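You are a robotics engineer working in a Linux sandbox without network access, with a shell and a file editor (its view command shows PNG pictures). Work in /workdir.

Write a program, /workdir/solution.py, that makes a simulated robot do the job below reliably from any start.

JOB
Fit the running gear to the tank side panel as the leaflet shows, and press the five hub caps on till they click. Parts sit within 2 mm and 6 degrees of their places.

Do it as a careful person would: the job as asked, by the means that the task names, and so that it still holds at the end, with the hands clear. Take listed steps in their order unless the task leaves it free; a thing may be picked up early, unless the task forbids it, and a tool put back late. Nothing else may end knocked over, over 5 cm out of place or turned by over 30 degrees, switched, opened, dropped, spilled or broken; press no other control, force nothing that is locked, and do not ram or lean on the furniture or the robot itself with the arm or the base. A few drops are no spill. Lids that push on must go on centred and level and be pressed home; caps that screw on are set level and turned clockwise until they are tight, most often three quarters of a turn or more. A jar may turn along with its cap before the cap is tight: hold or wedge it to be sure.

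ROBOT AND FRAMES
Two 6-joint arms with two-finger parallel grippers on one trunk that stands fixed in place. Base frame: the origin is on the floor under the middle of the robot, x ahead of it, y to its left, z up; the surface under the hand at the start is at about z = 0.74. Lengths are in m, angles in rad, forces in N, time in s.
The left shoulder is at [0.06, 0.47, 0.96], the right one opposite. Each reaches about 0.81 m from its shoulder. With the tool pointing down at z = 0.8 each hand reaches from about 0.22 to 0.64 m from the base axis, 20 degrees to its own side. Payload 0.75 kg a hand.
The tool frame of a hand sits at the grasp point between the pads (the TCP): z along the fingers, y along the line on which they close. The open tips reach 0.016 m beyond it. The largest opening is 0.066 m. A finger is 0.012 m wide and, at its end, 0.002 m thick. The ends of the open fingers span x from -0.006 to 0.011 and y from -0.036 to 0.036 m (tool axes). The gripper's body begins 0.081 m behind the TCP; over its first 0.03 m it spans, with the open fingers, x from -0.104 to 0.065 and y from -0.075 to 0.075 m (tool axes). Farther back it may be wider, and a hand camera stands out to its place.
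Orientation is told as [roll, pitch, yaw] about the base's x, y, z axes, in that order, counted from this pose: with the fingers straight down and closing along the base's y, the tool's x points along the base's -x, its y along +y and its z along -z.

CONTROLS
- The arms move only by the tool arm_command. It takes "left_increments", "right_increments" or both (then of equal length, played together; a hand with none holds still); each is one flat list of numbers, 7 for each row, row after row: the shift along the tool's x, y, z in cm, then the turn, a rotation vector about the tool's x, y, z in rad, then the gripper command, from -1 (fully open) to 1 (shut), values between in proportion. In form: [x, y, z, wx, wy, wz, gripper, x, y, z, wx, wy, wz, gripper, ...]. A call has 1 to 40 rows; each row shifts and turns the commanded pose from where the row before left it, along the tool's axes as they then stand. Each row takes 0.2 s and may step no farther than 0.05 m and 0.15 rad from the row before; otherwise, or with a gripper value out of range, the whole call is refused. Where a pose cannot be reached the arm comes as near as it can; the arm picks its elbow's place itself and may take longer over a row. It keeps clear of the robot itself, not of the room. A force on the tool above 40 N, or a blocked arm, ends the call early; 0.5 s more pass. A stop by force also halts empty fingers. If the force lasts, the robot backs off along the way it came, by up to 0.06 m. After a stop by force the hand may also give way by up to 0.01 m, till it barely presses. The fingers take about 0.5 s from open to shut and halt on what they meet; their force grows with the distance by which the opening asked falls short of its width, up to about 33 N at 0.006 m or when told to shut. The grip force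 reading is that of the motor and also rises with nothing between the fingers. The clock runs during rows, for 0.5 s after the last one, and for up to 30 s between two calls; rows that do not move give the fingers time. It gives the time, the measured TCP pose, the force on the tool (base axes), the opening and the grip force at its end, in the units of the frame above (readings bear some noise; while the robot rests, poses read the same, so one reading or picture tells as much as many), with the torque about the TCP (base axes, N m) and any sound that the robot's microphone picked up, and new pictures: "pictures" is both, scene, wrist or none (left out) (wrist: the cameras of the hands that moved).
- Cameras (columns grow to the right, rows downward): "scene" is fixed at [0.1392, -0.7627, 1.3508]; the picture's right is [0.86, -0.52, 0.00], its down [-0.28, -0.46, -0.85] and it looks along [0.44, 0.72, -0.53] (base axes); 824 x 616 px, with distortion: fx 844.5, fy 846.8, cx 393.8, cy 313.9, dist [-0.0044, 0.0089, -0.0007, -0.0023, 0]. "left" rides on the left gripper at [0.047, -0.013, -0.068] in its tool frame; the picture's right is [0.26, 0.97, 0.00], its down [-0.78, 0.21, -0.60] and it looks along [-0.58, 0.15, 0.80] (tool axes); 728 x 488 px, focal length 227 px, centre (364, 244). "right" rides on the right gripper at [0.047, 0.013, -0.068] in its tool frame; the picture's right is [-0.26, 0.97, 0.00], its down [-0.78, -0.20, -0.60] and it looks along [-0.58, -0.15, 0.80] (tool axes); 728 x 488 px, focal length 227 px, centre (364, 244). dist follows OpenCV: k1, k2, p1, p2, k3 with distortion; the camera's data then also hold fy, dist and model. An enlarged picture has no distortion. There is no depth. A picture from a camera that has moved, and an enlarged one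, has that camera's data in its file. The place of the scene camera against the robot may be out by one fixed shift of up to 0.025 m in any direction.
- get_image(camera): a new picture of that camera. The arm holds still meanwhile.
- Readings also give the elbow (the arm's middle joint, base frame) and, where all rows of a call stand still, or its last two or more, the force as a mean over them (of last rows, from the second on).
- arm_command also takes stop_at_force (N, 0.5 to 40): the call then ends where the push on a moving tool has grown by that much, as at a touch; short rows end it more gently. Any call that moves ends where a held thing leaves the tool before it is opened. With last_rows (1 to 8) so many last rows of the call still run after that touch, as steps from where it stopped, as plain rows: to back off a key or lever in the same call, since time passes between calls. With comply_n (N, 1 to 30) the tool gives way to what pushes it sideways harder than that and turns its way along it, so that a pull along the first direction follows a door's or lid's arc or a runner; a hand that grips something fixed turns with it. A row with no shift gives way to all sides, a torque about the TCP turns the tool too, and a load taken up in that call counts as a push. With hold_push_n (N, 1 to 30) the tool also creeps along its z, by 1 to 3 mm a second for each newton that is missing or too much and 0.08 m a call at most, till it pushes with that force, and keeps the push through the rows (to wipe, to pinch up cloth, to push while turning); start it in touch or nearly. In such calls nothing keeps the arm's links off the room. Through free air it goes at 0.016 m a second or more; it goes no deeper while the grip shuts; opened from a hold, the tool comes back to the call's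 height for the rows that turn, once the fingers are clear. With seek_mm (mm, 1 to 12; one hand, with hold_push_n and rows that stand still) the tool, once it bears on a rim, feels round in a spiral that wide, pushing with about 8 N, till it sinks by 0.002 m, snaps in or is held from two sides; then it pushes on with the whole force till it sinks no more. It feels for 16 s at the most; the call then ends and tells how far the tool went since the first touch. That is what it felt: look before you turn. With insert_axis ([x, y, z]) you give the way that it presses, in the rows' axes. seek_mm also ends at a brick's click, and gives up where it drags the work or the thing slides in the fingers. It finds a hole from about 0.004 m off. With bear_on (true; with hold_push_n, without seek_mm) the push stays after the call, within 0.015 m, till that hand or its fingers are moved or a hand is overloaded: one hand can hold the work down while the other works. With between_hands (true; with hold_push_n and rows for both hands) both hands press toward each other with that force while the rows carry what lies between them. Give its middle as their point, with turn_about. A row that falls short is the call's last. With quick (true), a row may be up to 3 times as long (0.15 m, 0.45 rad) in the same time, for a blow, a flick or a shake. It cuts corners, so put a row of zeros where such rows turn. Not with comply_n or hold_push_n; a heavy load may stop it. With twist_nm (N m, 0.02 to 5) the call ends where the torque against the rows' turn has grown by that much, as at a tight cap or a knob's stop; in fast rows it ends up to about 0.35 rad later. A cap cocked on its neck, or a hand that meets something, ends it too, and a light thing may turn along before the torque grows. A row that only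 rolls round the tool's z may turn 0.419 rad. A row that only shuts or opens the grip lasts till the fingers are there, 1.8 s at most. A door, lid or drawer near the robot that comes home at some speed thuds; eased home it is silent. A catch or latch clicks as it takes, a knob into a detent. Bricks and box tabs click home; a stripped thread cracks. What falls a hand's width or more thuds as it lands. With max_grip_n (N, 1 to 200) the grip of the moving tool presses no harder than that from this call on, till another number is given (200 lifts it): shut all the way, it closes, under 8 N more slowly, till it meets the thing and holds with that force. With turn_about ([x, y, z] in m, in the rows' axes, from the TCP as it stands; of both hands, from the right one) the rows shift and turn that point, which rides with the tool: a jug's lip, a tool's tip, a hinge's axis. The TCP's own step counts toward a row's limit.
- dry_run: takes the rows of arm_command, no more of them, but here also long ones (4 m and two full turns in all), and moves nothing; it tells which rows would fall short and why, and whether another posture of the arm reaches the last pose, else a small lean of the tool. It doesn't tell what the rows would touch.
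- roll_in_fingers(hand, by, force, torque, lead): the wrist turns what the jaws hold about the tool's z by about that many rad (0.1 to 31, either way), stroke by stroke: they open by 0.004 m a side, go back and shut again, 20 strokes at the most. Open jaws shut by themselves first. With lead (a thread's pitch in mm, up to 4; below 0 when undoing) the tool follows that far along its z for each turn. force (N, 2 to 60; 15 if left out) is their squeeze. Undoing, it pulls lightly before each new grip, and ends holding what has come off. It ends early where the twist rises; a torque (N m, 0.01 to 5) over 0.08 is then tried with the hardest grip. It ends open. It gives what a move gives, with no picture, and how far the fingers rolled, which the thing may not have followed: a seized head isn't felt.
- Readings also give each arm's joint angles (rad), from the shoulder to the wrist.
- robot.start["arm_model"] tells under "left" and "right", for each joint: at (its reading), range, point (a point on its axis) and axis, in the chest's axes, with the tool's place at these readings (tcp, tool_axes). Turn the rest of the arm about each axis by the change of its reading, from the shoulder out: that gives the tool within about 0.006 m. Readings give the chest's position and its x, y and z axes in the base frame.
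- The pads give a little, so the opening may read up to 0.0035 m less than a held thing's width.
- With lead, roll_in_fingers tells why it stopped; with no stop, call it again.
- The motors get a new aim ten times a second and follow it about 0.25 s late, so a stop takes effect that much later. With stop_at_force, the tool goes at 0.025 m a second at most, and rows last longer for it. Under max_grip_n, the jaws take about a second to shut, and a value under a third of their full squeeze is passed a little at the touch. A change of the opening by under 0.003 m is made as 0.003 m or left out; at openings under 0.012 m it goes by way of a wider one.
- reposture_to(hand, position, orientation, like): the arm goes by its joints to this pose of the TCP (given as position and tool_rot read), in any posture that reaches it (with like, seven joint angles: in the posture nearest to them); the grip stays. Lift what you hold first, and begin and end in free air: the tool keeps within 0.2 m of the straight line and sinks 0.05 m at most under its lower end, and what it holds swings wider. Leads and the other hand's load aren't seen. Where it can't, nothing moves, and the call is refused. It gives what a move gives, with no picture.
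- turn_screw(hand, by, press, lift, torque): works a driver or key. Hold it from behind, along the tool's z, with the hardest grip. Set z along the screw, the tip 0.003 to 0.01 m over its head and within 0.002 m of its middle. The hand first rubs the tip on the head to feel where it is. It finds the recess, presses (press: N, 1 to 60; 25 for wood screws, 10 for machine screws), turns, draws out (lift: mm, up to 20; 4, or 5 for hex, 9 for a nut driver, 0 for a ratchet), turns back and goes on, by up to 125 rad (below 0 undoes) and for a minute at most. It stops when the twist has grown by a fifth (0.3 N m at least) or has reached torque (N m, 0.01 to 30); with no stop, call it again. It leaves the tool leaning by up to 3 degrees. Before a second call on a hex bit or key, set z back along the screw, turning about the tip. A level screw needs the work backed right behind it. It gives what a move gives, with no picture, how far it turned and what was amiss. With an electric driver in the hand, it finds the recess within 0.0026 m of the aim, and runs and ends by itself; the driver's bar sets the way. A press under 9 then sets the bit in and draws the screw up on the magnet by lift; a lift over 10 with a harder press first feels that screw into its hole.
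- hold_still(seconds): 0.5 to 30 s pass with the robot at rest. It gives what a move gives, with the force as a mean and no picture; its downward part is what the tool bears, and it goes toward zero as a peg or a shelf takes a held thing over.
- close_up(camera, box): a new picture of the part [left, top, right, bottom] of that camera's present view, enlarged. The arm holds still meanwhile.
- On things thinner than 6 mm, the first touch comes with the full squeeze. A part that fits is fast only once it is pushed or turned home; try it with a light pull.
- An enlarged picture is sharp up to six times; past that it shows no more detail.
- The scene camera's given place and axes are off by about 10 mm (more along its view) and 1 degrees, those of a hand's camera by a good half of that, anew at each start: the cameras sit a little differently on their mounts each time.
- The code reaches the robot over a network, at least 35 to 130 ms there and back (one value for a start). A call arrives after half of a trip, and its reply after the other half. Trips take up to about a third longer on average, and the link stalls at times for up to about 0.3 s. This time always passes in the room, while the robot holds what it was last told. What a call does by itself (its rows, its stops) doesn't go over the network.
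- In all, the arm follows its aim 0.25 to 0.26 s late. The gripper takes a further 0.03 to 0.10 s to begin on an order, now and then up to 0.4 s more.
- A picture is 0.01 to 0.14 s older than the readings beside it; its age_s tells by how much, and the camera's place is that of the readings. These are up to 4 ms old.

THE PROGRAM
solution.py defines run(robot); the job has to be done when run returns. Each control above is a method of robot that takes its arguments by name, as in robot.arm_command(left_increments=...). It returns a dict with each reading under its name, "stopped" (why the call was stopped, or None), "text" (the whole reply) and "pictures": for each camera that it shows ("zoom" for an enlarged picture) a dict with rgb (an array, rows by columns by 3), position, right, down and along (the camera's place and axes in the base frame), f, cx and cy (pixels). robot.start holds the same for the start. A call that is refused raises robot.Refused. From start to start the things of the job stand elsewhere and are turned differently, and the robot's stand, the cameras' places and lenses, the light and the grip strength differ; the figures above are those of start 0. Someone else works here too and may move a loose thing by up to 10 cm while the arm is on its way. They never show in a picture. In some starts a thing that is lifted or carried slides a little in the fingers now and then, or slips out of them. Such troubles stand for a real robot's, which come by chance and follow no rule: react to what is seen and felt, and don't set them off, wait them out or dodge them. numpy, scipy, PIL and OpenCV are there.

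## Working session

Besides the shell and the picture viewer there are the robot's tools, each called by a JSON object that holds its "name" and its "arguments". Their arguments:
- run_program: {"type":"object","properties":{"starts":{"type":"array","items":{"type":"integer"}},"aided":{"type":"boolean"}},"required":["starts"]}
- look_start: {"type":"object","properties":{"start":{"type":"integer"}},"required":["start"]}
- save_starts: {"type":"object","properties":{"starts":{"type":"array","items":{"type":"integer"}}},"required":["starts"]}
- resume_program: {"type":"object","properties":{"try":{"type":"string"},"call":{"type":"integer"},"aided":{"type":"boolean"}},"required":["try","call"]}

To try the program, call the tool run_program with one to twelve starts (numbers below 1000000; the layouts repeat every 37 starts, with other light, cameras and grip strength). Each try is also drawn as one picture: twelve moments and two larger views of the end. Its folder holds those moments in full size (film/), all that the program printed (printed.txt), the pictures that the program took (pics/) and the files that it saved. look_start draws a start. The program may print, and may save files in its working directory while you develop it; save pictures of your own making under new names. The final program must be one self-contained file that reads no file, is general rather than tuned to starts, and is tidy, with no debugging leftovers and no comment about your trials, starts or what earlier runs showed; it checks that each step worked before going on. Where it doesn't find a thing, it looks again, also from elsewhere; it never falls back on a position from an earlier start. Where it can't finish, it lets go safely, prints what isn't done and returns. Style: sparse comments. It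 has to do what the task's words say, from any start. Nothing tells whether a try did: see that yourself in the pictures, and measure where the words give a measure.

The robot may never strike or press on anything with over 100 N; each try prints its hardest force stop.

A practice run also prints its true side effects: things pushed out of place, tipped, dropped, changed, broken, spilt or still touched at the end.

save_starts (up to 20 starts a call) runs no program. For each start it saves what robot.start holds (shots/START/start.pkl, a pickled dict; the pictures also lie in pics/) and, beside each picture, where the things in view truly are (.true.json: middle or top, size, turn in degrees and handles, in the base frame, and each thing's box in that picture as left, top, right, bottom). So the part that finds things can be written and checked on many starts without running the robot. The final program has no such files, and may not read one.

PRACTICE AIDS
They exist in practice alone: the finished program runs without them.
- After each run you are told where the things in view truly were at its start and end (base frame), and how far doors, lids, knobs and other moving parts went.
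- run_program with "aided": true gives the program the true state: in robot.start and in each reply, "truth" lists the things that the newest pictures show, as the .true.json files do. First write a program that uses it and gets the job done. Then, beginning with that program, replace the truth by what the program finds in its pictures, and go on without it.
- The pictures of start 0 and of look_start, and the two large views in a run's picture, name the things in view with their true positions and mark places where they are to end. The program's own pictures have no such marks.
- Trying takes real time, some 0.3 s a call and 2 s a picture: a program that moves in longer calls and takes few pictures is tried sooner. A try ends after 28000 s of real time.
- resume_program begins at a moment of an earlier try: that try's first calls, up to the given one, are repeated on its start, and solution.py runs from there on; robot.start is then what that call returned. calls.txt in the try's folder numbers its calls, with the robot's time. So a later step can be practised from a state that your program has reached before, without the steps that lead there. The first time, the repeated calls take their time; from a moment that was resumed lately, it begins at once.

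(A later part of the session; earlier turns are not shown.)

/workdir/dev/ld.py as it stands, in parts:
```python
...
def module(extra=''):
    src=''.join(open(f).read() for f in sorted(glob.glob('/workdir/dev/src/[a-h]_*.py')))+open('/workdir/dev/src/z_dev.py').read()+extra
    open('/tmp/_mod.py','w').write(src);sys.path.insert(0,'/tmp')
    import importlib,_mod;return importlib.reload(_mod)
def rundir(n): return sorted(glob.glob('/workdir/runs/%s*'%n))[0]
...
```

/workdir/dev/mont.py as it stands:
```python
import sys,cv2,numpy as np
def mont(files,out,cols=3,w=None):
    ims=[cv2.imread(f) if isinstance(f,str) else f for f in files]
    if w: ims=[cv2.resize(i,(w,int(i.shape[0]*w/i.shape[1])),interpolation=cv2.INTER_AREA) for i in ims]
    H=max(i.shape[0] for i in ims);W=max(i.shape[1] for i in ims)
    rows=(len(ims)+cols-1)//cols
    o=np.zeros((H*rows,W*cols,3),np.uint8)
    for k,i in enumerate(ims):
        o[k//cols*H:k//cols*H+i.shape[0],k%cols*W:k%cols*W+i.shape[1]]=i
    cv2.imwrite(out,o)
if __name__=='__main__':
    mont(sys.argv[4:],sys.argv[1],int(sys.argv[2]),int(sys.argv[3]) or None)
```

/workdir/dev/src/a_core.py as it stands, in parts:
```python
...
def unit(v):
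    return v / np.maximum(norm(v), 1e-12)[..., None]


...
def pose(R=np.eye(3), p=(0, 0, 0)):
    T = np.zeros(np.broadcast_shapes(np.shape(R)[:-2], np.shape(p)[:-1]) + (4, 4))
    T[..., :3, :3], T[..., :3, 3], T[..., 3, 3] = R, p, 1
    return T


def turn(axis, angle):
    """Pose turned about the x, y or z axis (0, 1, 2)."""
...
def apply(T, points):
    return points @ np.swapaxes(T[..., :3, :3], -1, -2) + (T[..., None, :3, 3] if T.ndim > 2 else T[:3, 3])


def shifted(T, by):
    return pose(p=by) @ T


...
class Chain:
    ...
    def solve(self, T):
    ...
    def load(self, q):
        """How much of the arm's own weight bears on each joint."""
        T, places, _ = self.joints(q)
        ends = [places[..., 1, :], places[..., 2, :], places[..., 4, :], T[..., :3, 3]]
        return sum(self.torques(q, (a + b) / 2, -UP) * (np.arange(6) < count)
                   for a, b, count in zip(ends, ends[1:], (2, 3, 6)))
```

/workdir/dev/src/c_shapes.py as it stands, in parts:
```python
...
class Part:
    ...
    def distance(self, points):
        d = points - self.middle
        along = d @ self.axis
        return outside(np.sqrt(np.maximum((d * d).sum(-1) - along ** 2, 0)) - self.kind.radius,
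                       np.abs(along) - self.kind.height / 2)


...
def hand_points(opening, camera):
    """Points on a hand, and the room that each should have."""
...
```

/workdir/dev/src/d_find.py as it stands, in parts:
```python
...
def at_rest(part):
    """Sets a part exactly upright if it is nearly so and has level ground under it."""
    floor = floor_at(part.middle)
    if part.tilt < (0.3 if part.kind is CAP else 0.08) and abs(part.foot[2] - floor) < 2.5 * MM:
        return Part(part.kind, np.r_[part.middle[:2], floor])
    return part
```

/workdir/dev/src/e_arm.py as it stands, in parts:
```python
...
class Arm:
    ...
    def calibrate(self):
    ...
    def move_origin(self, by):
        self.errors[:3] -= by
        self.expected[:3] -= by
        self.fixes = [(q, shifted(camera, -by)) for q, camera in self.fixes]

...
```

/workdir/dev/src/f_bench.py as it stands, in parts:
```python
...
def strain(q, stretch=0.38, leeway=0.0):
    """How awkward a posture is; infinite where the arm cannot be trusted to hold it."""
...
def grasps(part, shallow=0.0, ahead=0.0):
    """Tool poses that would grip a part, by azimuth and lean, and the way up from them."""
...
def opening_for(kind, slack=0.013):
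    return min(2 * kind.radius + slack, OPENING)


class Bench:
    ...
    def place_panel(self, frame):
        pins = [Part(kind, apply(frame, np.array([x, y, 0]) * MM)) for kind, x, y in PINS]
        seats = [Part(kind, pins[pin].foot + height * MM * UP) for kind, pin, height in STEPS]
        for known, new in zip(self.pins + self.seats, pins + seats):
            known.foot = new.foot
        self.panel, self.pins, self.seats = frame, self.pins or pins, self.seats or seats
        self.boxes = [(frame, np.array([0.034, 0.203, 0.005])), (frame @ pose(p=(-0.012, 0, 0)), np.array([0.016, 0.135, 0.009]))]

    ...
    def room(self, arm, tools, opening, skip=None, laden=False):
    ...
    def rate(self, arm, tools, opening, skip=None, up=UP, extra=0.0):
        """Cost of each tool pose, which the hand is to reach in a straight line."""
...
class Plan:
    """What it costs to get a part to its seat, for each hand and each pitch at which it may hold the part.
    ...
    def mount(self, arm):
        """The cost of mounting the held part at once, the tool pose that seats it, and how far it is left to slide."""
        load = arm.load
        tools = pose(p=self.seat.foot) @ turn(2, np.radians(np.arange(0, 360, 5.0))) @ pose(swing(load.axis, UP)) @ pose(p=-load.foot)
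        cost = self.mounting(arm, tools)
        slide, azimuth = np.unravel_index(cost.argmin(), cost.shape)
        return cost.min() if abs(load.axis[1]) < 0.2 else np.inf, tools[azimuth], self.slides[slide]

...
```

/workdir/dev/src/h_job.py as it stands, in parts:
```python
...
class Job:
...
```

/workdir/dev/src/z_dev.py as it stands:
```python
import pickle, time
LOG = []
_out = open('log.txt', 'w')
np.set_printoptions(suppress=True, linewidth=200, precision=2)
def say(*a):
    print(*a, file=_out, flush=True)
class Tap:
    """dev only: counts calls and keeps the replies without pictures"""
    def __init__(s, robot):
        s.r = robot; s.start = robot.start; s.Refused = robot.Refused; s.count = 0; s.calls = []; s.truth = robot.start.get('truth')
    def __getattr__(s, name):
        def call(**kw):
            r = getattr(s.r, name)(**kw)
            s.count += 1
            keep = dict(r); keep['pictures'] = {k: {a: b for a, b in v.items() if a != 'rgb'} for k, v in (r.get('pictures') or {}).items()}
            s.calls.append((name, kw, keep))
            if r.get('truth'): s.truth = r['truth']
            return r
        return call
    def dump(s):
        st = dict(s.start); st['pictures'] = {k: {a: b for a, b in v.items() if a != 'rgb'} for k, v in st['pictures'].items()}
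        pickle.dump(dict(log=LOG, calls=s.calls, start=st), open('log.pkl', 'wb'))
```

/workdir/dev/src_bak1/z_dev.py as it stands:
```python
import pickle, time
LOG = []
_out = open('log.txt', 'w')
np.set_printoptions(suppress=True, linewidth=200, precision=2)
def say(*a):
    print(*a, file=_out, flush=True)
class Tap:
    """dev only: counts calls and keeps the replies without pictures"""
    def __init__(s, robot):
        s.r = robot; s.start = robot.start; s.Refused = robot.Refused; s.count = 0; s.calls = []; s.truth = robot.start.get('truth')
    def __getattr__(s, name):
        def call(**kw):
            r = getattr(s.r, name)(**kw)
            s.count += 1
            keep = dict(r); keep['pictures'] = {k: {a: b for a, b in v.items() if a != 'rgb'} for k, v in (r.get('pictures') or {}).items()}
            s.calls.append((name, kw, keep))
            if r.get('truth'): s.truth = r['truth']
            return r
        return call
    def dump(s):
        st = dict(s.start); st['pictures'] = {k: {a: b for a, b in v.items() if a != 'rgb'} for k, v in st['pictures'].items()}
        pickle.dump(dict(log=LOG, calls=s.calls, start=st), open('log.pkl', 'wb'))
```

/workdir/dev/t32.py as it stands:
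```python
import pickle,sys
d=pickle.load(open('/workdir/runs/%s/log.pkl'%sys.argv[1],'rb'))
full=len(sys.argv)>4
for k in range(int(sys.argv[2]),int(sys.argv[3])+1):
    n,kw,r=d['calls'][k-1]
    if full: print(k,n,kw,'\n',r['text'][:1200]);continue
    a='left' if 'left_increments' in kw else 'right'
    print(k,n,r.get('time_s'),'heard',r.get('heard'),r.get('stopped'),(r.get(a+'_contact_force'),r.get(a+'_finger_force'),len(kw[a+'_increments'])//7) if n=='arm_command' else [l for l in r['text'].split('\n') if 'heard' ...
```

```bash
cd /workdir/dev; grep -n -A28 "early?" ../runs/021_start93/log.txt | cut -c1-190; tail -12 ../runs/021_start93/log.txt | cut -c1-190
```

```text
50:early? hub cap [ 131.81 -124.88    6.2 ] inf 17.3
51-pick hub cap [ 131.81 -124.88    6.2 ] [0. 0. 1.] right cost 17.3 pitch 45 skew 0.00 [ 0.58  1.38  0.58  0.18  0.42 -0.33] # 111
52-  seen [ 0.36  0.03 -0.51] share 0.78 tool off [ 0.48 -0.08 54.95] # 114
53-  seen [0.5  0.15 0.42] share 0.77 tool off [-0.69  0.97 19.37] # 117
54-  seen [-0.06 -1.16 -1.05] share 0.80 tool off [ 0.05 -2.02  6.85] # 120
55-  grip [ 2.52 -0.32  5.2 ]
56-SETBACK something is in the way of the fingers [ 0.13 -0.13  0.01]
57-    hub ca (0, 180, 40, 90) 0.355 0.93 tilt 0
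58-examined hub cap [ 131.6  -125.1     6.24] [-0. -0.  1.] 0.93 # 131
59-pick final drive cover [ -1.15 164.67   5.  ] [0. 0. 1.] left cost 2.9 pitch 14 skew 0.00 [-0.48  0.95  1.25 -0.05  0.69  0.09] # 131
60-  seen [-0.18  0.17  0.95] share 0.91 tool off [-0.52  2.6  56.34] # 135
61-  seen [ 0.17 -0.04  0.49] share 0.89 tool off [ 1.66  0.82 22.67] # 138
62-  seen [ 0.04 -0.01  0.36] share 0.86 tool off [1.59 1.07 9.45] # 141
63-  grip [0.22 1.26 0.65]
64-  kept 0.015 0.21
65-  load [ 2.55  0.01 12.56] [14.29  0.26] share 0.78  w 32.2 at [ -2.01 164.01  59.65] tilt 0.9 # 147
66-mount final drive cover [ 79.97 168.89   4.  ] cost 1.5 0.005 [-0.42  1.16  0.81 -0.02  0.9  -0.01]
67-  load [ 2.4   0.02 12.8 ] [14.21  0.39] share 0.77  w 32.2 at [ 79.4  167.72  53.27] tilt 0.4 # 150
68-  over [-0.3  -1.29 19.27]
69-  load [ 2.4   0.03 12.83] [14.15  0.45] share 0.78  w 32.2 at [ 78.49 169.44  41.37] tilt 0.4 # 153
70-  over [-1.2   0.43  7.37]
71-  load [ 2.4   0.03 12.83] [14.13  0.51] share 0.75  w 32.2 at [ 79.03 170.4   36.79] tilt 0.4 # 156
72-  over [-0.67  1.39  2.79]
73-  load [ 2.41  0.02 12.84] [14.11  0.53] share 0.76  w 32.2 at [ 80.18 168.6   35.85] tilt 0.2 # 159
74-  over [ 0.48 -0.41  1.85]
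75-  load [ 2.42  0.03 12.84] [13.93  0.42] share 0.74  w 32.2 at [ 79.58 168.8   26.8 ] tilt 0.1 # 162
76-  in [-0.12 -0.21 -7.2 ]
77-  SEATED final drive cover [1.31 0.14 0.45] tilt 1.0 0.86 # 167
78-pick drive wheel [-160.39 -146.15    7.6 ] [-0.32 -0.    0.95] left cost 1.9 pitch 22 skew 0.00 [-1.22  1.26  0.77  0.75  0.81 -1.1 ] # 167
  in [ 0.74  0.8  -4.42]
  press 14 # 660
  heard snap # 661
  press 20 # 661
  SEATED hub cap [ 0.15 -0.32  0.81] tilt 0.2 0.76 # 665
  SEATED hub cap [-0.78  0.24  0.15] tilt 0.8 0.50 # 669
  SEATED hub cap [-0.01  0.01  0.5 ] tilt 1.9 0.75 # 670
  SEATED hub cap [ 0.37 -0.29  0.39] tilt 1.2 0.92 # 674
  SEATED hub cap [ 0.32 -0.33  0.5 ] tilt 0.3 0.93 # 678
  SEATED hub cap [ 0.13 -0.01 -0.06] tilt 0.3 0.36 # 682
  SEATED hub cap [0.62 0.52 5.45] tilt 4.7 0.50 # 683
calls 684 time 889.8 cpu 156
```

```bash
cd /workdir/dev; grep -n -B30 -A45 "no longer there" ../runs/021_start97/log.txt | cut -c1-170; tail -22 ../runs/021_start97/log.txt | cut -c1-170
```

```text
331-  over [ 0.7  -0.44 12.03]
332-  load [ 2.15 -0.15  8.66] [22.01  0.61] share 0.87  w 50.4 at [ 57.64 117.04  44.4 ] tilt 0.4 # 532
333-  over [ 1.39 -0.    7.4 ]
334-  load [ 2.15 -0.15  8.66] [22.02  0.61] share 0.86  w 50.4 at [ 57.   115.86  42.67] tilt 0.5 # 535
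335-  over [ 0.75 -1.19  5.67]
336-  load [ 2.15 -0.15  8.66] [22.03  0.6 ] share 0.86  w 50.4 at [ 55.51 117.4   37.3 ] tilt 0.1 # 538
337-  over [-0.74  0.35  0.3 ]
338-  load [ 2.15 -0.15  8.66] [22.03  0.59] share 0.86  w 50.4 at [ 55.64 117.43  27.42] tilt 0.2 # 541
339-  in [-0.61  0.39 -9.58]
340-  SEATED rubber-tyred wheel [-0.6   0.39  0.28] tilt 0.3 0.88 # 546
341-pick rubber-tyred wheel [  37.31 -417.08    8.92] [ 0.   -0.2   0.98] right cost 1.0 pitch 9 skew 0.00 [-0.04  0.84  1.46  0.14  0.78  0.73] # 546
342-  seen [-0.4   0.26 -0.24] share 0.88 tool off [ 1.59 -5.45 54.56] # 550
343-  seen [ 0.5  -0.23 -0.54] share 0.85 tool off [ 1.21 -5.1  22.26] # 553
344-  seen [-0.01  0.03 -0.62] share 0.83 tool off [ 0.08 -2.63  9.2 ] # 556
345-  grip [-0.01  0.63 -0.73]
346-  load [2.24 0.18 7.78] [ 9.2 -1.2] share 0.78  w 50.6 at [  38.11 -416.34   62.6 ] tilt 12.2 # 563
347-mount rubber-tyred wheel [  56.77 -111.95    9.  ] cost 0.6 0 [ 0.53  1.12  0.87  0.13  1.05 -0.76]
348-  load [2.27 0.19 7.75] [ 9.26 -1.23] share 0.82  w 50.6 at [  54.36 -111.05   55.27] tilt 0.5 # 566
349-  over [-2.16  1.06 18.27]
350-  load [2.28 0.19 7.75] [ 9.27 -1.22] share 0.82  w 50.6 at [  54.66 -111.37   46.96] tilt 0.5 # 569
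351-  over [-1.86  0.73  9.96]
352-  load [2.28 0.19 7.74] [ 9.29 -1.2 ] share 0.83  w 50.6 at [  54.93 -113.15   40.22] tilt 0.6 # 572
353-  over [-1.59 -1.04  3.22]
354-  load [2.28 0.19 7.74] [ 9.29 -1.19] share 0.82  w 50.6 at [  56.93 -112.19   38.71] tilt 0.2 # 575
355-  over [ 0.41 -0.08  1.71]
356-  load [2.28 0.19 7.73] [ 9.3 -1.2] share 0.81  w 50.6 at [  55.67 -112.19   24.7 ] tilt 0.6 # 578
357-  in [ -0.85  -0.08 -12.3 ]
358-  SEATED rubber-tyred wheel [0.36 0.35 0.31] tilt 0.2 0.86 # 583
359-pick steel-rimmed wheel [-47.48  30.96  11.  ] [0. 0. 1.] right cost 1.7 pitch 18 skew 0.00 [ 0.86  1.07  1.01  0.03  0.77 -0.04] # 583
360-  seen [-0.03  0.29  0.3 ] share 0.14 tool off [ 0.15  1.9  56.4 ] # 586
361:SETBACK the part is no longer there [-0.05  0.03  0.01]
362-pick steel-rimmed wheel [-82.11 -35.09  11.  ] [0. 0. 1.] right cost 1.8 pitch 18 skew 0.00 [ 0.82  0.87  1.43  0.05  0.56 -0.1 ] # 586
363-  seen [-0.59 -0.    0.19] share 0.82 tool off [ 1.17  0.09 54.91] # 589
364-  seen [-0.15 -0.1   0.29] share 0.75 tool off [ 0.17 -0.42 20.61] # 592
365-  seen [0.02 0.18 0.37] share 0.82 tool off [ 5.34 -2.67 10.69] # 595
366-  grip [ 8.7  -4.23  4.38]
367-SETBACK something is in the way of the fingers [-0.08 -0.04  0.01]
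368-    steel- (0,) 0.196 0.89 tilt 1
369-examined steel-rimmed wheel [-83.36 -35.15  10.99] [0.01 0.   1.  ] 0.89 # 603
370-pick steel-rimmed wheel [-83.36 -35.15  11.  ] [0. 0. 1.] right cost 2.2 pitch 18 skew 0.00 [ 0.93  0.92  1.32 -0.35  0.77  1.16] # 603
371-  seen [0.15 0.08 0.06] share 0.83 tool off [-1.37  3.66 54.69] # 606
372-  seen [-0.07  0.03  0.2 ] share 0.75 tool off [-3.16  1.38 23.08] # 609
373-  seen [-0.06 -0.03  0.14] share 0.70 tool off [-3.26 -0.76  5.9 ] # 612
374-  grip [-0.15 -0.74 -0.85]
375-  load [2.56 0.2  7.66] [17.73 -0.23] share 0.79  w 48.3 at [-81.45 -34.26  55.03] tilt 0.6 # 618
376-mount steel-rimmed wheel [ 56.7  -55.75   9.  ] cost 0.8 0 [ 0.58  1.15  0.82  0.23  0.95 -0.71]
377-  load [2.71 0.27 7.61] [17.88 -0.36] share 0.71  w 48.3 at [ 60.35 -55.37  58.76] tilt 0.5 # 621
378-  over [ 3.88  0.56 21.76]
379-  load [2.72 0.26 7.62] [17.9  -0.36] share 0.72  w 48.3 at [ 56.99 -55.98  47.3 ] tilt 0.2 # 624
380-  over [ 0.53 -0.05 10.3 ]
381-  load [2.73 0.26 7.61] [17.92 -0.34] share 0.72  w 48.3 at [ 57.07 -55.85  42.94] tilt 0.3 # 627
382-  over [0.6  0.08 5.94]
383-  load [2.73 0.26 7.59] [17.91 -0.35] share 0.71  w 48.3 at [ 56.18 -56.27  25.99] tilt 0.4 # 630
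384-  in [ -0.29  -0.34 -11.01]
385-  SEATED steel-rimmed wheel [-0.22 -0.3   0.25] tilt 0.2 0.81 # 635
386-pick steel-rimmed wheel [-83.47 118.62  11.  ] [0. 0. 1.] left cost 3.5 pitch 27 skew 0.00 [-0.73  0.94  1.35 -0.61  0.69  1.44] # 635
387-  seen [0.05 0.15 0.32] share 0.86 tool off [-0.37 -1.02 56.74] # 639
388-  seen [0.08 0.   0.44] share 0.86 tool off [-0.5   3.45 20.97] # 642
389-  seen [-0.03  0.04  0.25] share 0.80 tool off [-0.61  3.3   7.98] # 645
390-  grip [-0.7  -0.12 -0.5 ]
391-  load [ 2.52 -0.15  8.25] [27.26 -0.6 ] share 0.82  w 48.8 at [-83.25 116.76  57.06] tilt 0.7 # 651
392-mount steel-rimmed wheel [56.55 62.75  9.  ] cost 2.0 0 [-0.7   1.32  0.53 -0.3   0.9   0.68]
393-  load [ 2.57 -0.17  8.18] [27.29 -0.54] share 0.78  w 48.8 at [55.59 61.65 56.28] tilt 0.4 # 654
394-  over [-0.75 -1.31 19.28]
395-  load [ 2.59 -0.17  8.16] [27.31 -0.54] share 0.79  w 48.8 at [54.41 65.18 44.27] tilt 0.7 # 657
396-  over [-1.92  2.22  7.27]
397-  load [ 2.58 -0.17  8.17] [27.29 -0.54] share 0.79  w 48.8 at [56.88 64.01 41.34] tilt 0.0 # 660
398-  over [0.55 1.05 4.34]
399-  load [ 2.58 -0.18  8.18] [27.3  -0.52] share 0.78  w 48.8 at [55.38 63.44 37.73] tilt 0.2 # 663
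400-  over [-0.95  0.48  0.73]
401-  load [ 2.57 -0.18  8.18] [27.29 -0.53] share 0.79  w 48.8 at [55.19 63.53 36.79] tilt 0.3 # 666
402-  over [-1.15  0.57 -0.21]
403-  load [ 2.59 -0.18  8.17] [27.32 -0.51] share 0.79  w 48.8 at [58.77 60.45 52.24] tilt 0.6 # 669
404-  over [ 2.43 -2.51 15.24]
405-  load [ 2.58 -0.17  8.17] [27.3  -0.52] share 0.79  w 48.8 at [53.98 64.53 36.91] tilt 0.4 # 672
406-  over [-2.36  1.57 -0.09]
mount hub cap [  56.77 -111.95   31.  ] cost 1.5 0 [0.55 1.14 0.73 0.03 1.23 0.01]
  load [ 2.19  0.15 12.69] [3.88 0.58] share 0.78  w 14.7 at [  56.74 -112.21   54.04] tilt 0.2 # 905
  over [ 0.22 -0.1  17.04]
  load [ 2.25  0.17 12.53] [3.73 0.53] share 0.79  w 14.7 at [  55.42 -112.42   42.75] tilt 0.5 # 908
  over [-1.1  -0.31  5.75]
  load [ 2.27  0.17 12.5 ] [3.73 0.57] share 0.80  w 14.7 at [  55.1  -112.63   41.52] tilt 0.5 # 911
  over [-1.42 -0.52  4.52]
  load [ 2.25  0.17 12.52] [3.73 0.5 ] share 0.79  w 14.7 at [  57.97 -111.73   40.08] tilt 0.3 # 914
  over [1.45 0.38 3.08]
  load [ 2.25  0.17 12.52] [3.73 0.55] share 0.76  w 14.7 at [  57.57 -111.97   38.32] tilt 0.3 # 917
  over [1.05 0.14 1.32]
  load [ 2.23  0.16 12.62] [3.91 0.48] share 0.79  w 14.7 at [  59.31 -111.29   50.33] tilt 0.4 # 920
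  over [ 2.79  0.82 13.33]
  load [ 2.27  0.18 12.51] [3.73 0.46] share 0.79  w 14.7 at [  56.36 -112.53   41.4 ] tilt 0.2 # 923
  over [-0.16 -0.43  4.4 ]
  load [ 2.25  0.17 12.52] [3.68 0.5 ] share 0.76  w 14.7 at [  55.91 -112.22   33.35] tilt 0.3 # 926
  in [-0.61 -0.11 -3.65]
  press 14 # 926
  heard snap # 927
  press 20 # 927
  SEATED hub cap [-0.97 -0.13  0.47] tilt 0.2 0.82 # 931
calls 935 time 2029.7 cpu 732
```

```bash
cd /workdir/dev; grep -n -E "^(pick|mount|set down|SETBACK|examined|nothing|early)|SEATED drive|^    [a-z]" ../runs/021_start97/log.txt | cut -c1-170 | head -90
```

```text
13:    steel- (0,) 0.227 0.95 tilt 1
14:examined steel-rimmed wheel [-83.47 118.62  10.7 ] [0.01 0.   1.  ] 0.95 # 53
15:    hub ca (0, 180, 40, 90) 0.345 0.87 tilt 0
16:examined hub cap [ 23.3  158.52   5.68] [-0.    0.01  1.  ] 0.87 # 59
17:    hub ca (0, 180, 40, 90) 0.350 0.95 tilt 0
18:examined hub cap [-98.46 211.76   6.23] [-0.  0.  1.] 0.95 # 65
19:    hub ca (0, 180, 40, 90) 0.330 0.88 tilt 0
20:examined hub cap [-162.65   69.49   -2.64] [-0. -0.  1.] 0.88 # 72
21:    steel- (0,) 0.201 0.85 tilt 2
22:examined steel-rimmed wheel [-47.48  30.96  10.91] [0.03 0.01 1.  ] 0.85 # 75
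23:    hub ca (0, 180, 40, 90) 0.344 0.87 tilt 1
24:examined hub cap [-122.4  -142.94    5.49] [-0.01 -0.    1.  ] 0.87 # 81
25:    steel- (0,) 0.203 0.82 tilt 3
26:examined steel-rimmed wheel [ -64.7  -282.95   11.47] [ 0.02 -0.04  1.  ] 0.82 # 84
27:    rubber (0,) 0.033 0.36 tilt 2
28:    drive  (0,) 0.036 0.27 tilt 3
29:    idler  (0,) 0.233 0.99 tilt 1
30:examined idler wheel [  -3.88 -307.45   10.42] [-0.01  0.    1.  ] 0.99 # 87
31:    rubber (0,) 0.044 0.31 tilt 3
32:    drive  (0,) 0.254 0.98 tilt 0
33:    idler  (0,) 0.115 0.49 tilt 4
34:examined drive wheel [ -18.19 -197.08   10.44] [ 0.   -0.01  1.  ] 0.98 # 90
35:    hub ca (0, 180, 40, 90) 0.325 0.85 tilt 0
36:examined hub cap [160.62 -45.96  -2.07] [-0.  0.  1.] 0.85 # 96
37:    final  (0,) 0.200 0.99 tilt 1
38:examined final drive cover [148.71 101.7    5.26] [ 0.02 -0.01  1.  ] 0.99 # 100
39:    rubber (0,) 0.199 0.91 tilt 0
40:    drive  (0,) 0.089 0.55 tilt 5
41:    idler  (0,) 0.054 0.46 tilt 1
42:examined rubber-tyred wheel [ 20.37 395.47  11.73] [ 0. -0.  1.] 0.91 # 103
43:    rubber (0,) 0.206 0.92 tilt 11
44:    drive  (0,) 0.079 0.53 tilt 6
45:    idler  (0,) 0.036 0.40 tilt 5
46:examined rubber-tyred wheel [  37.31 -417.08    8.92] [ 0.   -0.2   0.98] 0.92 # 107
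47:early? hub cap [160.62 -45.96  -1.8 ] 12.2 15.6
48:pick final drive cover [148.71 101.7    5.  ] [0. 0. 1.] left cost 6.4 pitch 41 skew 0.00 [-0.63  1.32  0.64 -0.08  0.46  0.11] # 107
54:mount final drive cover [ 80.41 169.18   4.  ] cost 2.9 0.005 [-0.46  1.11  1.08 -0.87  0.66  1.46]
66:pick drive wheel [ -18.19 -197.08   10.  ] [0. 0. 1.] right cost 5.0 pitch 0 skew 0.00 [ 0.49  0.89  1.35  0.03  0.93 -0.06] # 143
73:set down right [-105.    -30.     10.06] [-0. -0.  1.] [ 0.87  1.    1.13  0.03  1.05 -0.03] # 159
77:    rubber (0,) 0.064 0.35 tilt 1
78:    drive  (0,) 0.037 0.36 tilt 11
79:    idler  (0,) 0.029 0.30 tilt 12
80:    rubber (18,) 0.052 0.39 tilt 14
81:    drive  (18,) 0.051 0.38 tilt 19
82:    idler  (18,) 0.027 0.29 tilt 24
83:    rubber (45, 90) 0.054 0.34 tilt 31
84:    drive  (45, 90) 0.048 0.30 tilt 40
85:    idler  (45, 90) 0.036 0.26 tilt 46
86:examined rubber-tyred wheel [-89.5  -28.93   2.79] [ 0.01 -0.02  1.  ] 0.35 # 174
87:    steel- (0,) 0.166 0.59 tilt 2
88:    steel- (18,) 0.141 0.56 tilt 3
89:    steel- (45, 90) 0.041 0.28 tilt 24
90:examined steel-rimmed wheel [-82.11 -35.09  10.85] [-0.02 -0.01  1.  ] 0.59 # 177
91:nothing at idler wheel [ -19.61 -291.61    0.  ]
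92:    rubber (0,) -0.024 0.15 tilt 5
93:    drive  (0,) -0.036 0.13 tilt 11
94:    idler  (0,) -0.031 0.13 tilt 3
95:    rubber (18,) -0.019 0.15 tilt 14
96:    drive  (18,) -0.022 0.18 tilt 18
97:    idler  (18,) -0.026 0.16 tilt 10
98:    rubber (45, 90) 0.025 0.25 tilt 88
99:    drive  (45, 90) 0.024 0.23 tilt 86
100:    idler  (45, 90) 0.015 0.19 tilt 89
101:examined rubber-tyred wheel [ 85.83 142.    26.64] [-0.02  1.    0.03] 0.25 # 259
102:    rubber (0,) -0.056 0.14 tilt 3
103:    drive  (0,) -0.068 0.15 tilt 4
104:    idler  (0,) -0.092 0.12 tilt 8
105:    rubber (18,) -0.050 0.15 tilt 21
106:    drive  (18,) -0.063 0.15 tilt 23
107:    idler  (18,) -0.077 0.11 tilt 13
108:    rubber (45, 90) 0.029 0.35 tilt 95
109:    drive  (45, 90) 0.017 0.25 tilt 96
110:    idler  (45, 90) 0.005 0.24 tilt 92
111:examined rubber-tyred wheel [ 68.97 146.93  28.63] [ 0.01 -1.   -0.08] 0.35 # 262
112:    rubber (0,) -0.067 0.16 tilt 13
113:    drive  (0,) -0.070 0.17 tilt 17
114:    idler  (0,) -0.067 0.17 tilt 15
115:    rubber (18,) -0.039 0.18 tilt 28
116:    drive  (18,) -0.055 0.16 tilt 22
117:    idler  (18,) -0.041 0.18 tilt 42
118:    rubber (45, 90) 0.019 0.22 tilt 92
119:    drive  (45, 90) 0.023 0.28 tilt 86
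120:    idler  (45, 90) 0.015 0.20 tilt 84
121:examined drive wheel [ 82.45 155.61  24.03] [1.   0.01 0.06] 0.28 # 265
122:    hub ca (0, 180, 40, 90) 0.019 0.23 tilt 92
123:    hub ca (20, 65, 135) 0.017 0.19 tilt 76
124:examined hub cap [53.21 95.58  3.48] [-0.85 -0.53 -0.04] 0.23 # 271
125:    hub ca (0, 180, 40, 90) 0.028 0.23 tilt 31
126:    hub ca (20, 65, 135) 0.052 0.21 tilt 127
127:examined hub cap [57.84 88.66  6.21] [-0.8 -0.  -0.6] 0.21 # 275
```

```bash
cd /workdir/dev; sed -n 66,77p ../runs/021_start97/log.txt | cut -c1-170; python3 - <<'E'
import pickle
d=pickle.load(open('/workdir/runs/021_start97/log.pkl','rb'));last={}
for k,(n,kw,rep) in enumerate(d['calls'],1):
    for t in rep.get('truth') or []:
        if 'drive wheel' in t['name'] or ('steel' in t['name'] and abs(t['centre'][1]+0.05)<0.06):
            s=([round(c*1e3) for c in t['centre']],t.get('tilt'))
            if last.get(t['name'])!=s and 140<k<215 or (580<k<612 and last.get(t['name'])!=s): print(k,t['name'],s)
            last[t['name']]=s
E
cat sh.py; python3 sh.py 021_start97 164 167 170 173 174 177
```

```text
pick drive wheel [ -18.19 -197.08   10.  ] [0. 0. 1.] right cost 5.0 pitch 0 skew 0.00 [ 0.49  0.89  1.35  0.03  0.93 -0.06] # 143
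  seen [-0.12 -0.12  0.48] share 0.94 tool off [-2.01 -2.85 53.57] # 147
  seen [0.11 0.04 0.37] share 0.94 tool off [-0.41 -0.8  19.82] # 150
  seen [-0.05 -0.01  0.33] share 0.90 tool off [-1.62 -1.29  6.88] # 153
  grip [-0.07 -0.34  0.95]
  kept 0.056 0.30
  load [ 3.98  0.14 10.03] [-0.16  0.02] share 0.84  w 37.9 at [ -20.41 -195.75   57.54] tilt 0.2 # 159
set down right [-105.    -30.     10.06] [-0. -0.  1.] [ 0.87  1.    1.13  0.03  1.05 -0.03] # 159
  load [4.04 0.16 9.97] [-0.01 -0.  ] share 0.87  w 37.9 at [-106.03  -30.18   55.9 ] tilt 0.1 # 162
  load [4.09 0.18 9.75] [0.45 0.12] share 0.85  w 37.9 at [-102.82  -25.91   22.25] tilt 0.3 # 165
  load [4.3  0.22 8.85] [ 1.45 -0.03] share 0.81  w 37.8 at [-100.78  -23.02   22.03] tilt 0.4 # 168
    rubber (0,) 0.064 0.35 tilt 1
156 drive wheel ([468, -247, 758], 0)
157 drive wheel ([465, -246, 815], 0)
160 drive wheel ([380, -80, 813], 0)
161 drive wheel ([380, -80, 814], 0)
163 drive wheel ([383, -76, 780], 0)
166 drive wheel ([385, -73, 780], 0)
170 steel-rimmed road wheel ([408, -75, 759], 0)
170 drive wheel ([387, -75, 780], 0)
171 steel-rimmed road wheel ([405, -83, 759], 0)
171 drive wheel ([385, -82, 780], 0)
172 drive wheel ([385, -81, 780], 0)
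175 steel-rimmed road wheel ([403, -85, 759], 0)
175 drive wheel ([353, -70, 768], 90)
176 drive wheel ([353, -69, 768], 90)
177 drive wheel ([353, -65, 768], 90)
590 drive wheel ([354, -62, 767], 90)
593 drive wheel ([353, -62, 767], 90)
596 steel-rimmed road wheel ([404, -86, 759], 0)
598 steel-rimmed road wheel ([402, -85, 759], 0)
# sh.py run k1 k2 ... : montage of the pictures of those calls with the logged fits
from ld import *
S=module()
n=sys.argv[1];ks=[int(a) for a in sys.argv[2:]];ims=[]
KN={k.name:k for k in(S.COVER,S.DRIVE,S.IDLER,S.RUBBER,S.STEEL,S.CAP,S.AXLE,S.DRIVE_PIN,S.IDLER_PIN)}
d=load(n)
for k in ks:
    V=views(S,n,k,k,d)[1]
    if not V: print('no picture',k);continue
    P=[S.Part(KN[e[2]],e[3],e[4]) for e in d['log'] if e[0]=='load' and e[-1]==k]
    im=draw(S,V[0],P);cv2.putText(im,str(k),(8,28),0,.9,(0,255,255),2);ims.append(im)
mont(ims,'/tmp/m.png',min(len(ims),4 if len(ims)>6 else 3 if len(ims)!=4 else 2),480 if len(ims)>6 else 600)
no picture 170
```

View /tmp/m.png

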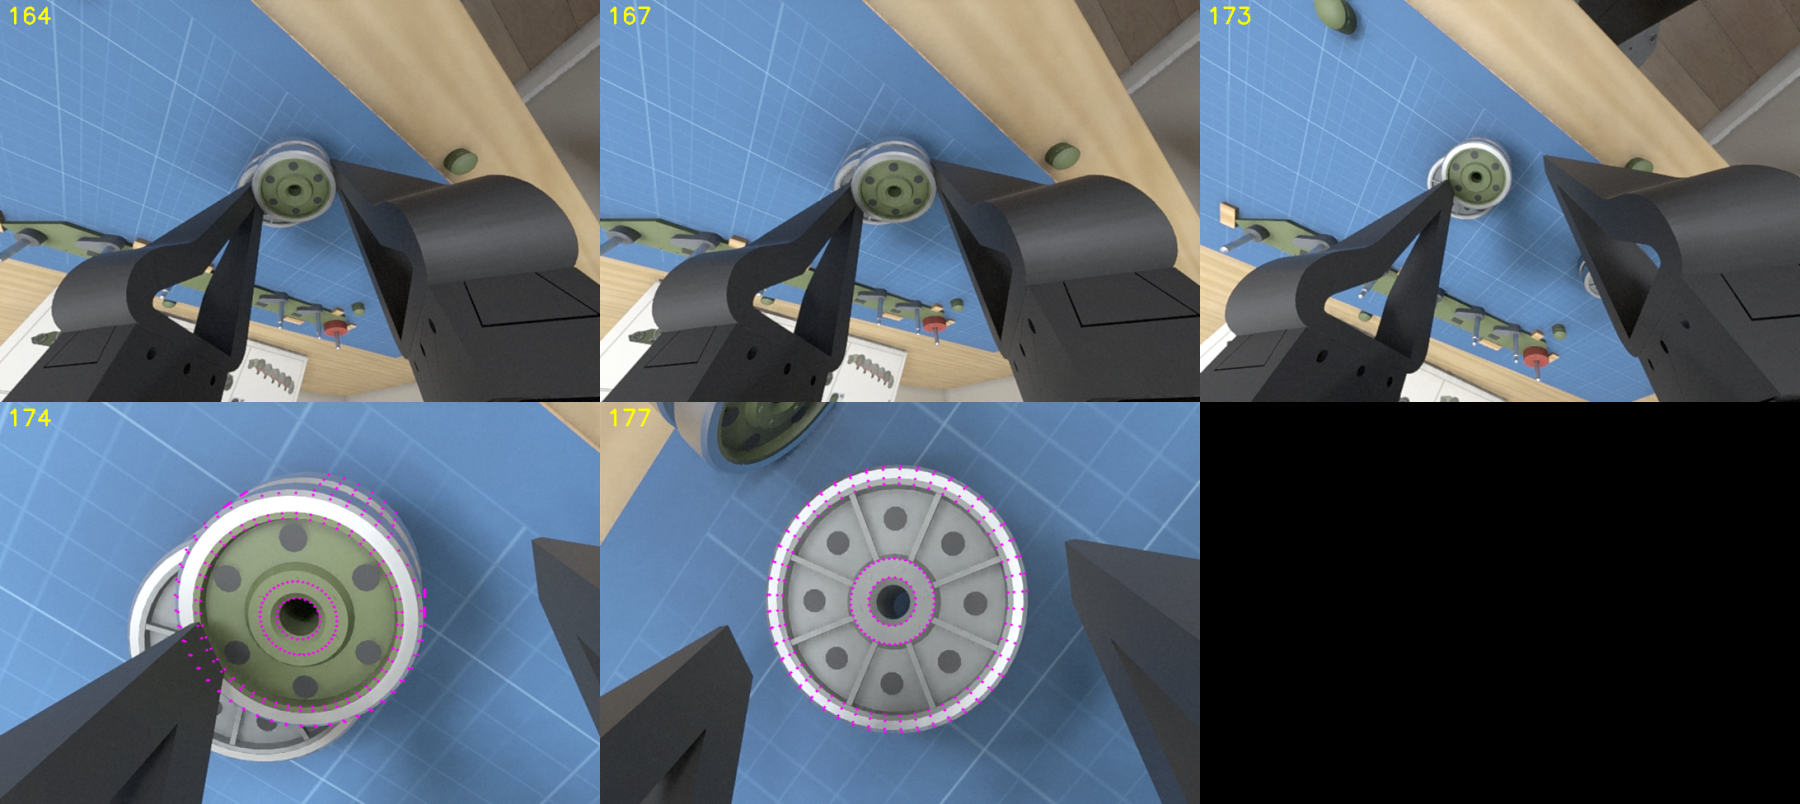

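```bash
cd /workdir/dev; python3 t32.py 021_start93 118 123; python3 - <<'E'
import pickle,numpy as np
np.set_printoptions(precision=3,suppress=True)
d=pickle.load(open('/workdir/runs/021_start93/log.pkl','rb'))
for k in (115,118,121): r=d['calls'][k-1][2];print(k,r['right_joint angles'],r['right_elbow'],r['right_position'],r['right_contact_force'],r['right_wrist_torque'])
print(d['start']['arm_model']['right']['range'])
E
python3 sh.py 021_start93 116 119 120 122; ls ../runs/021_start93/film | head -20
```

```text
118 arm_command 303.0 heard None None ([-16.1, -9.7, 5.2], 0.0, 3)
119 get_image None heard None None []
120 close_up None heard None None []
121 arm_command 304.9 heard None None ([3.4, 3.0, 2.3], 0.1, 2)
122 get_image None heard None None []
123 arm_command 307.0 heard None None ([6.5, 4.5, -5.9], 0.0, 5)
115 [0.578, 1.143, 0.0, 0.775, 0.169, 0.464, -0.319] [0.31, -0.3081, 1.0299] [0.6531, -0.066, 0.7835] [-15.2, -10.1, 3.8] [-0.15, 0.16, 0.03]
118 [0.574, 1.168, 0.0, 0.766, 0.173, 0.452, -0.319] [0.3111, -0.307, 1.0232] [0.654, -0.0674, 0.7728] [-16.1, -9.7, 5.2] [-0.01, 0.1, 0.02]
121 [0.574, 1.173, 0.0, 0.773, 0.183, 0.417, -0.335] [0.3121, -0.3071, 1.021] [0.656, -0.0668, 0.7703] [3.4, 3.0, 2.3] [-0.18, 0.16, 0.04]
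[[-3.05433, 3.05433], [-1.81514, 1.22173], [0.0, 0.0], [0.03491, 3.10669], [-3.05433, 3.05433], [-1.8326, 2.19911], [-3.05433, 3.05433]]
00_0s.png
01_30s.png
02_60s.png
03_111s.png
04_148s.png
05_204s.png
06_272s.png
07_358s.png
08_441s.png
09_606s.png
10_751s.png
11_890s.png
```

View /tmp/m.png

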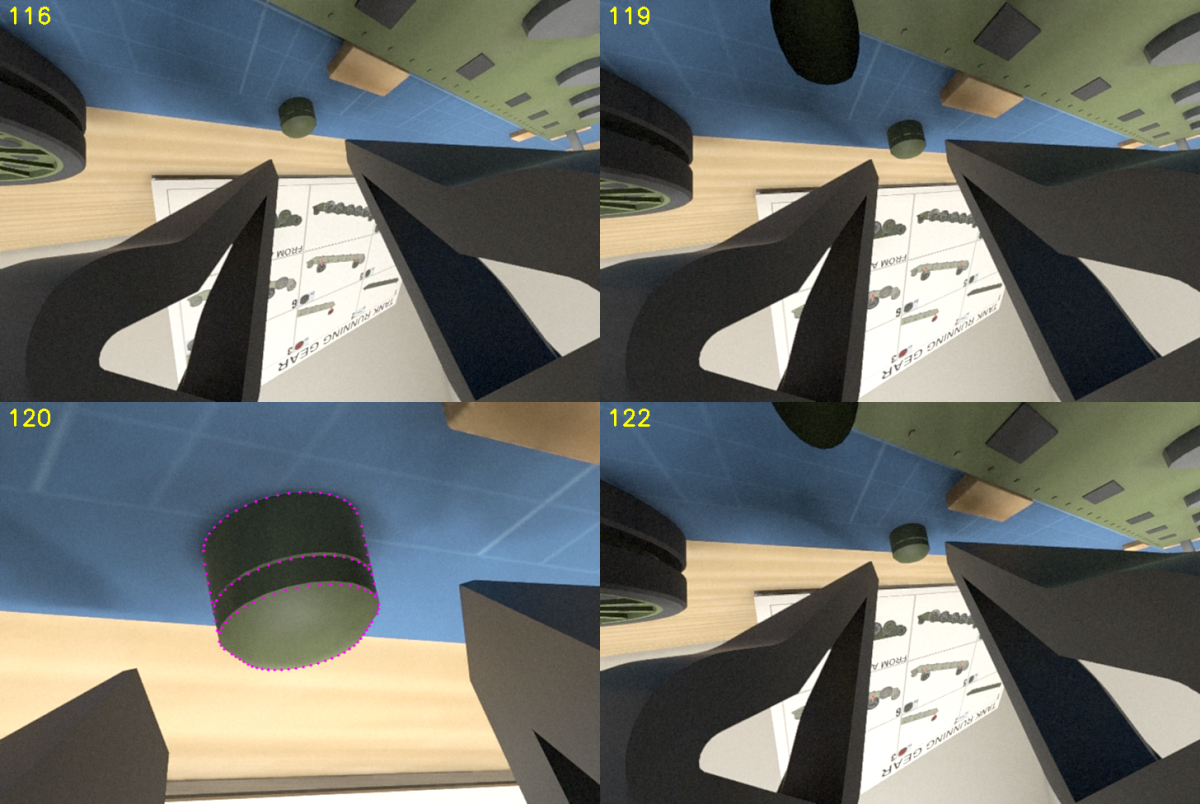

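```bash
cd /workdir/dev; cat >> ld.py <<'E'
def rig(S,n,upto=1e9):
    """Job with arms calibrated from a run's log, panel and leaflet placed"""
    import re
    d=load(n)
    class R: start=d['start']
    job=S.Job(R());L=open(rundir(n)+'/log.txt').read()
    boards=[np.array([float(x) for x in m.split()]) for m in re.findall(r'^board \[(.*?)\]',L,re.M)]
    for arm in job.hands.arms:
        arm.move_origin(np.r_[boards[0],0])
        for e in d['log']:
            if e[0]=='look' and e[1]==arm.name and e[5] and 22<e[-1]<upto and all(np.abs(q-e[2]).max()>.1 for q,_ in arm.fixes): arm.fixes.append((e[2],e[4]))
        for _ in range(3): arm.calibrate()
    m=re.findall(r'^leaflet \S+ \[(.*?)\] (\S+)',L,re.M)[-1]
    job.bench.leaflet=S.shifted(S.turn(2,np.radians(float(m[1]))),np.array([float(x) for x in m[0].split()])*1e-3),S.LEAFLET_HALF+.015
    m=re.findall(r'^panel \[(.*?)\]',L,re.M)[0]
    job.bench.place_panel(S.pose(p=np.array([float(x) for x in m.split()])*1e-3))
    KN={k.name:k for k in(S.COVER,S.DRIVE,S.IDLER,S.RUBBER,S.STEEL,S.CAP)};V=lambda s:np.array([float(x) for x in s.split()])
    for k,mid,ax,sh in re.findall(r'^examined (.*?) \[(.*?)\] \[(.*?)\] (\S+)',L.split('\npick')[0],re.M):
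        if float(sh)>.6: a=S.unit(V(ax));job.bench.loose.append(S.at_rest(S.Part(KN[k],V(mid)*1e-3-a*KN[k].height/2,a)))
    return job,d
E
cat > t40.py <<'E'
from ld import *
S=module();np.set_printoptions(precision=2,suppress=True,linewidth=170)
job,d=rig(S,sys.argv[1],130);b=job.bench
part=max([p for p in b.loose if p.kind is S.CAP],key=lambda p:p.foot[0]);print(part.foot*1e3)
for pen,sh,ah,sl in S.Plan.VARIANTS:
  tools,up=S.grasps(part,sh*part.kind.height,ah)
  for arm in job.hands.arms:
    c=b.rate(arm,tools,S.opening_for(S.CAP,sl),part,up);st=S.strain(arm.solve(tools))
    idx=np.argsort(c.ravel())[:4]
    for i in idx:
        a,l=np.unravel_index(i,c.shape)
        if np.isfinite(c[a,l]):
            pts,need=S.hand_points(S.opening_for(S.CAP,sl),arm.mount[:3,3]);P=S.apply(tools[a,l],pts);g=b.distance(P,part)-need
            print(pen,arm.name,'az',a*10,'lean',(l-12)*4.5,'cost %.1f strain %.1f'%(c[a,l],st[a,l]),'room %.1f'%(1e3*b.room(arm,tools[a,l][None],S.opening_for(S.CAP,sl),part)[0]),'pt',pts[g.argmin()]*1e3,'%.1f'%(g.min()*1e3),arm.solve(tools[a,l]))
E
python3 t40.py 021_start93; python3 t40.py 021_start98;python3 t40.py 021_start89; python3 t40.py 021_start92
```

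```text
[ 131.81 -124.88    0.  ]
0 right az 40 lean 45.0 cost 5.2 strain 2.2 room 0.0 pt [ 8.5 16.  16. ] 0.0 [ 0.58  1.38  0.57  0.18  0.42 -0.33]
0 right az 20 lean 49.5 cost 6.1 strain 2.3 room -0.4 pt [ 32.86  46.   -50.  ] -0.4 [ 0.67  1.37  0.64 -0.75  0.37  0.84]
1.5 right az 40 lean 45.0 cost 3.0 strain 2.1 room 2.5 pt [ 8.5 16.  16. ] 2.5 [ 0.58  1.38  0.57  0.18  0.42 -0.32]
1.5 right az 20 lean 49.5 cost 5.9 strain 2.2 room -0.4 pt [ 32.86  46.   -50.  ] -0.4 [ 0.67  1.36  0.64 -0.74  0.37  0.84]
1.5 right az 20 lean 45.0 cost 7.7 strain 2.7 room -0.9 pt [ 32.86 -16.   -50.  ] -0.9 [ 0.67  1.4   0.53 -0.52  0.49  0.61]
3 right az 40 lean 45.0 cost 3.5 strain 2.5 room 2.5 pt [ 8.5 12.5 16. ] 2.5 [ 0.58  1.4   0.53  0.16  0.45 -0.31]
[141.3  -39.26   0.  ]
0 right az 20 lean 49.5 cost 6.4 strain 2.7 room -0.3 pt [ 28.57  16.   -65.  ] -0.3 [ 0.63  1.39  0.6  -0.64  0.39  0.75]
1.5 right az 30 lean 49.5 cost 5.8 strain 2.5 room -0.1 pt [ 8.5 12.5 16. ] -0.1 [ 0.58  1.39  0.6  -0.16  0.32  0.15]
1.5 right az 20 lean 54.0 cost 7.3 strain 2.9 room -0.6 pt [ 65.09  14.34 -87.68] -0.6 [ 0.63  1.39  0.65 -0.94  0.3   1.04]
1.5 right az 20 lean 49.5 cost 5.1 strain 2.6 room 0.4 pt [ 28.57  16.   -65.  ] 0.4 [ 0.63  1.39  0.6  -0.64  0.39  0.74]
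3 right az 30 lean 49.5 cost 3.5 strain 2.4 room 2.4 pt [ 8.5 12.5 16. ] 2.4 [ 0.58  1.38  0.61 -0.16  0.32  0.14]
3 right az 20 lean 54.0 cost 4.9 strain 2.8 room 0.8 pt [ 28.57  12.5  -65.  ] 0.8 [ 0.63  1.38  0.66 -0.93  0.3   1.03]
[180.86  35.26   3.36]
0 right az 40 lean 45.0 cost 20.6 strain 2.1 room -3.0 pt [ 63.57  11.48 -80.94] -3.0 [ 0.69  1.38  0.61 -0.01  0.38  0.03]
1.5 right az 50 lean 45.0 cost 6.7 strain 2.6 room -0.5 pt [ 63.57  11.48 -80.94] -0.5 [ 0.65  1.4   0.58  0.39  0.45 -0.49]
1.5 right az 40 lean 45.0 cost 7.6 strain 2.0 room -1.1 pt [ 63.57  11.48 -80.94] -1.1 [ 0.69  1.38  0.62 -0.01  0.38  0.03]
3 right az 40 lean 45.0 cost 6.2 strain 2.4 room -0.4 pt [ 63.57  11.48 -80.94] -0.4 [ 0.69  1.4   0.58 -0.01  0.4   0.04]
[175.09 148.15   4.34]
0 left az 320 lean 22.5 cost 2.4 strain 0.0 room 0.1 pt [  8.5 -18.   16. ] 0.1 [-0.65  1.14  0.94  0.01  0.64  0.07]
0 left az 330 lean 22.5 cost 2.5 strain 0.1 room 0.2 pt [  8.5 -18.   16. ] 0.2 [-0.67  1.14  0.93  0.14  0.65 -0.21]
0 left az 340 lean 22.5 cost 2.6 strain 0.2 room 0.2 pt [  8.5 -18.   16. ] 0.2 [-0.7   1.16  0.91  0.25  0.69 -0.48]
0 left az 350 lean 22.5 cost 2.6 strain 0.3 room 0.2 pt [  8.5 -18.   16. ] 0.2 [-0.72  1.18  0.86  0.33  0.75 -0.72]
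1.5 left az 320 lean 22.5 cost 2.3 strain 0.0 room 0.2 pt [  8.5 -14.5  16. ] 0.2 [-0.65  1.15  0.92  0.01  0.64  0.07]
1.5 left az 330 lean 22.5 cost 2.4 strain 0.1 room 0.3 pt [  8.5 -14.5  16. ] 0.3 [-0.67  1.15  0.92  0.13  0.65 -0.21]
1.5 left az 350 lean 22.5 cost 2.5 strain 0.3 room 0.3 pt [  8.5 -14.5  16. ] 0.3 [-0.72  1.19  0.85  0.33  0.76 -0.71]
1.5 left az 0 lean 22.5 cost 2.6 strain 0.5 room 0.4 pt [  8.5 -14.5  16. ] 0.4 [-0.74  1.22  0.78  0.38  0.84 -0.92]
1.5 left az 320 lean 22.5 cost 0.7 strain 0.0 room 2.4 pt [-4.5 18.  16. ] 2.4 [-0.65  1.14  0.94  0.01  0.64  0.07]
1.5 left az 330 lean 22.5 cost 0.7 strain 0.1 room 2.6 pt [  8.5 -18.   16. ] 2.6 [-0.67  1.14  0.93  0.14  0.65 -0.21]
1.5 left az 350 lean 22.5 cost 0.9 strain 0.3 room 2.7 pt [  8.5 -18.   16. ] 2.7 [-0.72  1.17  0.86  0.33  0.76 -0.71]
1.5 left az 320 lean 27.0 cost 0.9 strain 0.3 room 2.6 pt [  8.5 -18.   16. ] 2.6 [-0.65  1.1   1.04  0.    0.5   0.08]
3 left az 320 lean 27.0 cost 0.9 strain 0.3 room 2.7 pt [  8.5 -14.5  16. ] 2.7 [-0.65  1.11  1.02  0.    0.5   0.08]
3 left az 330 lean 27.0 cost 0.9 strain 0.4 room 2.7 pt [  8.5 -14.5  16. ] 2.7 [-0.68  1.11  1.02  0.18  0.52 -0.26]
3 left az 340 lean 27.0 cost 1.0 strain 0.4 room 2.8 pt [  8.5 -14.5  16. ] 2.8 [-0.71  1.12  0.99  0.33  0.57 -0.56]
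3 left az 0 lean 22.5 cost 1.0 strain 0.5 room 2.9 pt [  8.5 -14.5  16. ] 2.9 [-0.74  1.21  0.78  0.38  0.85 -0.92]
```

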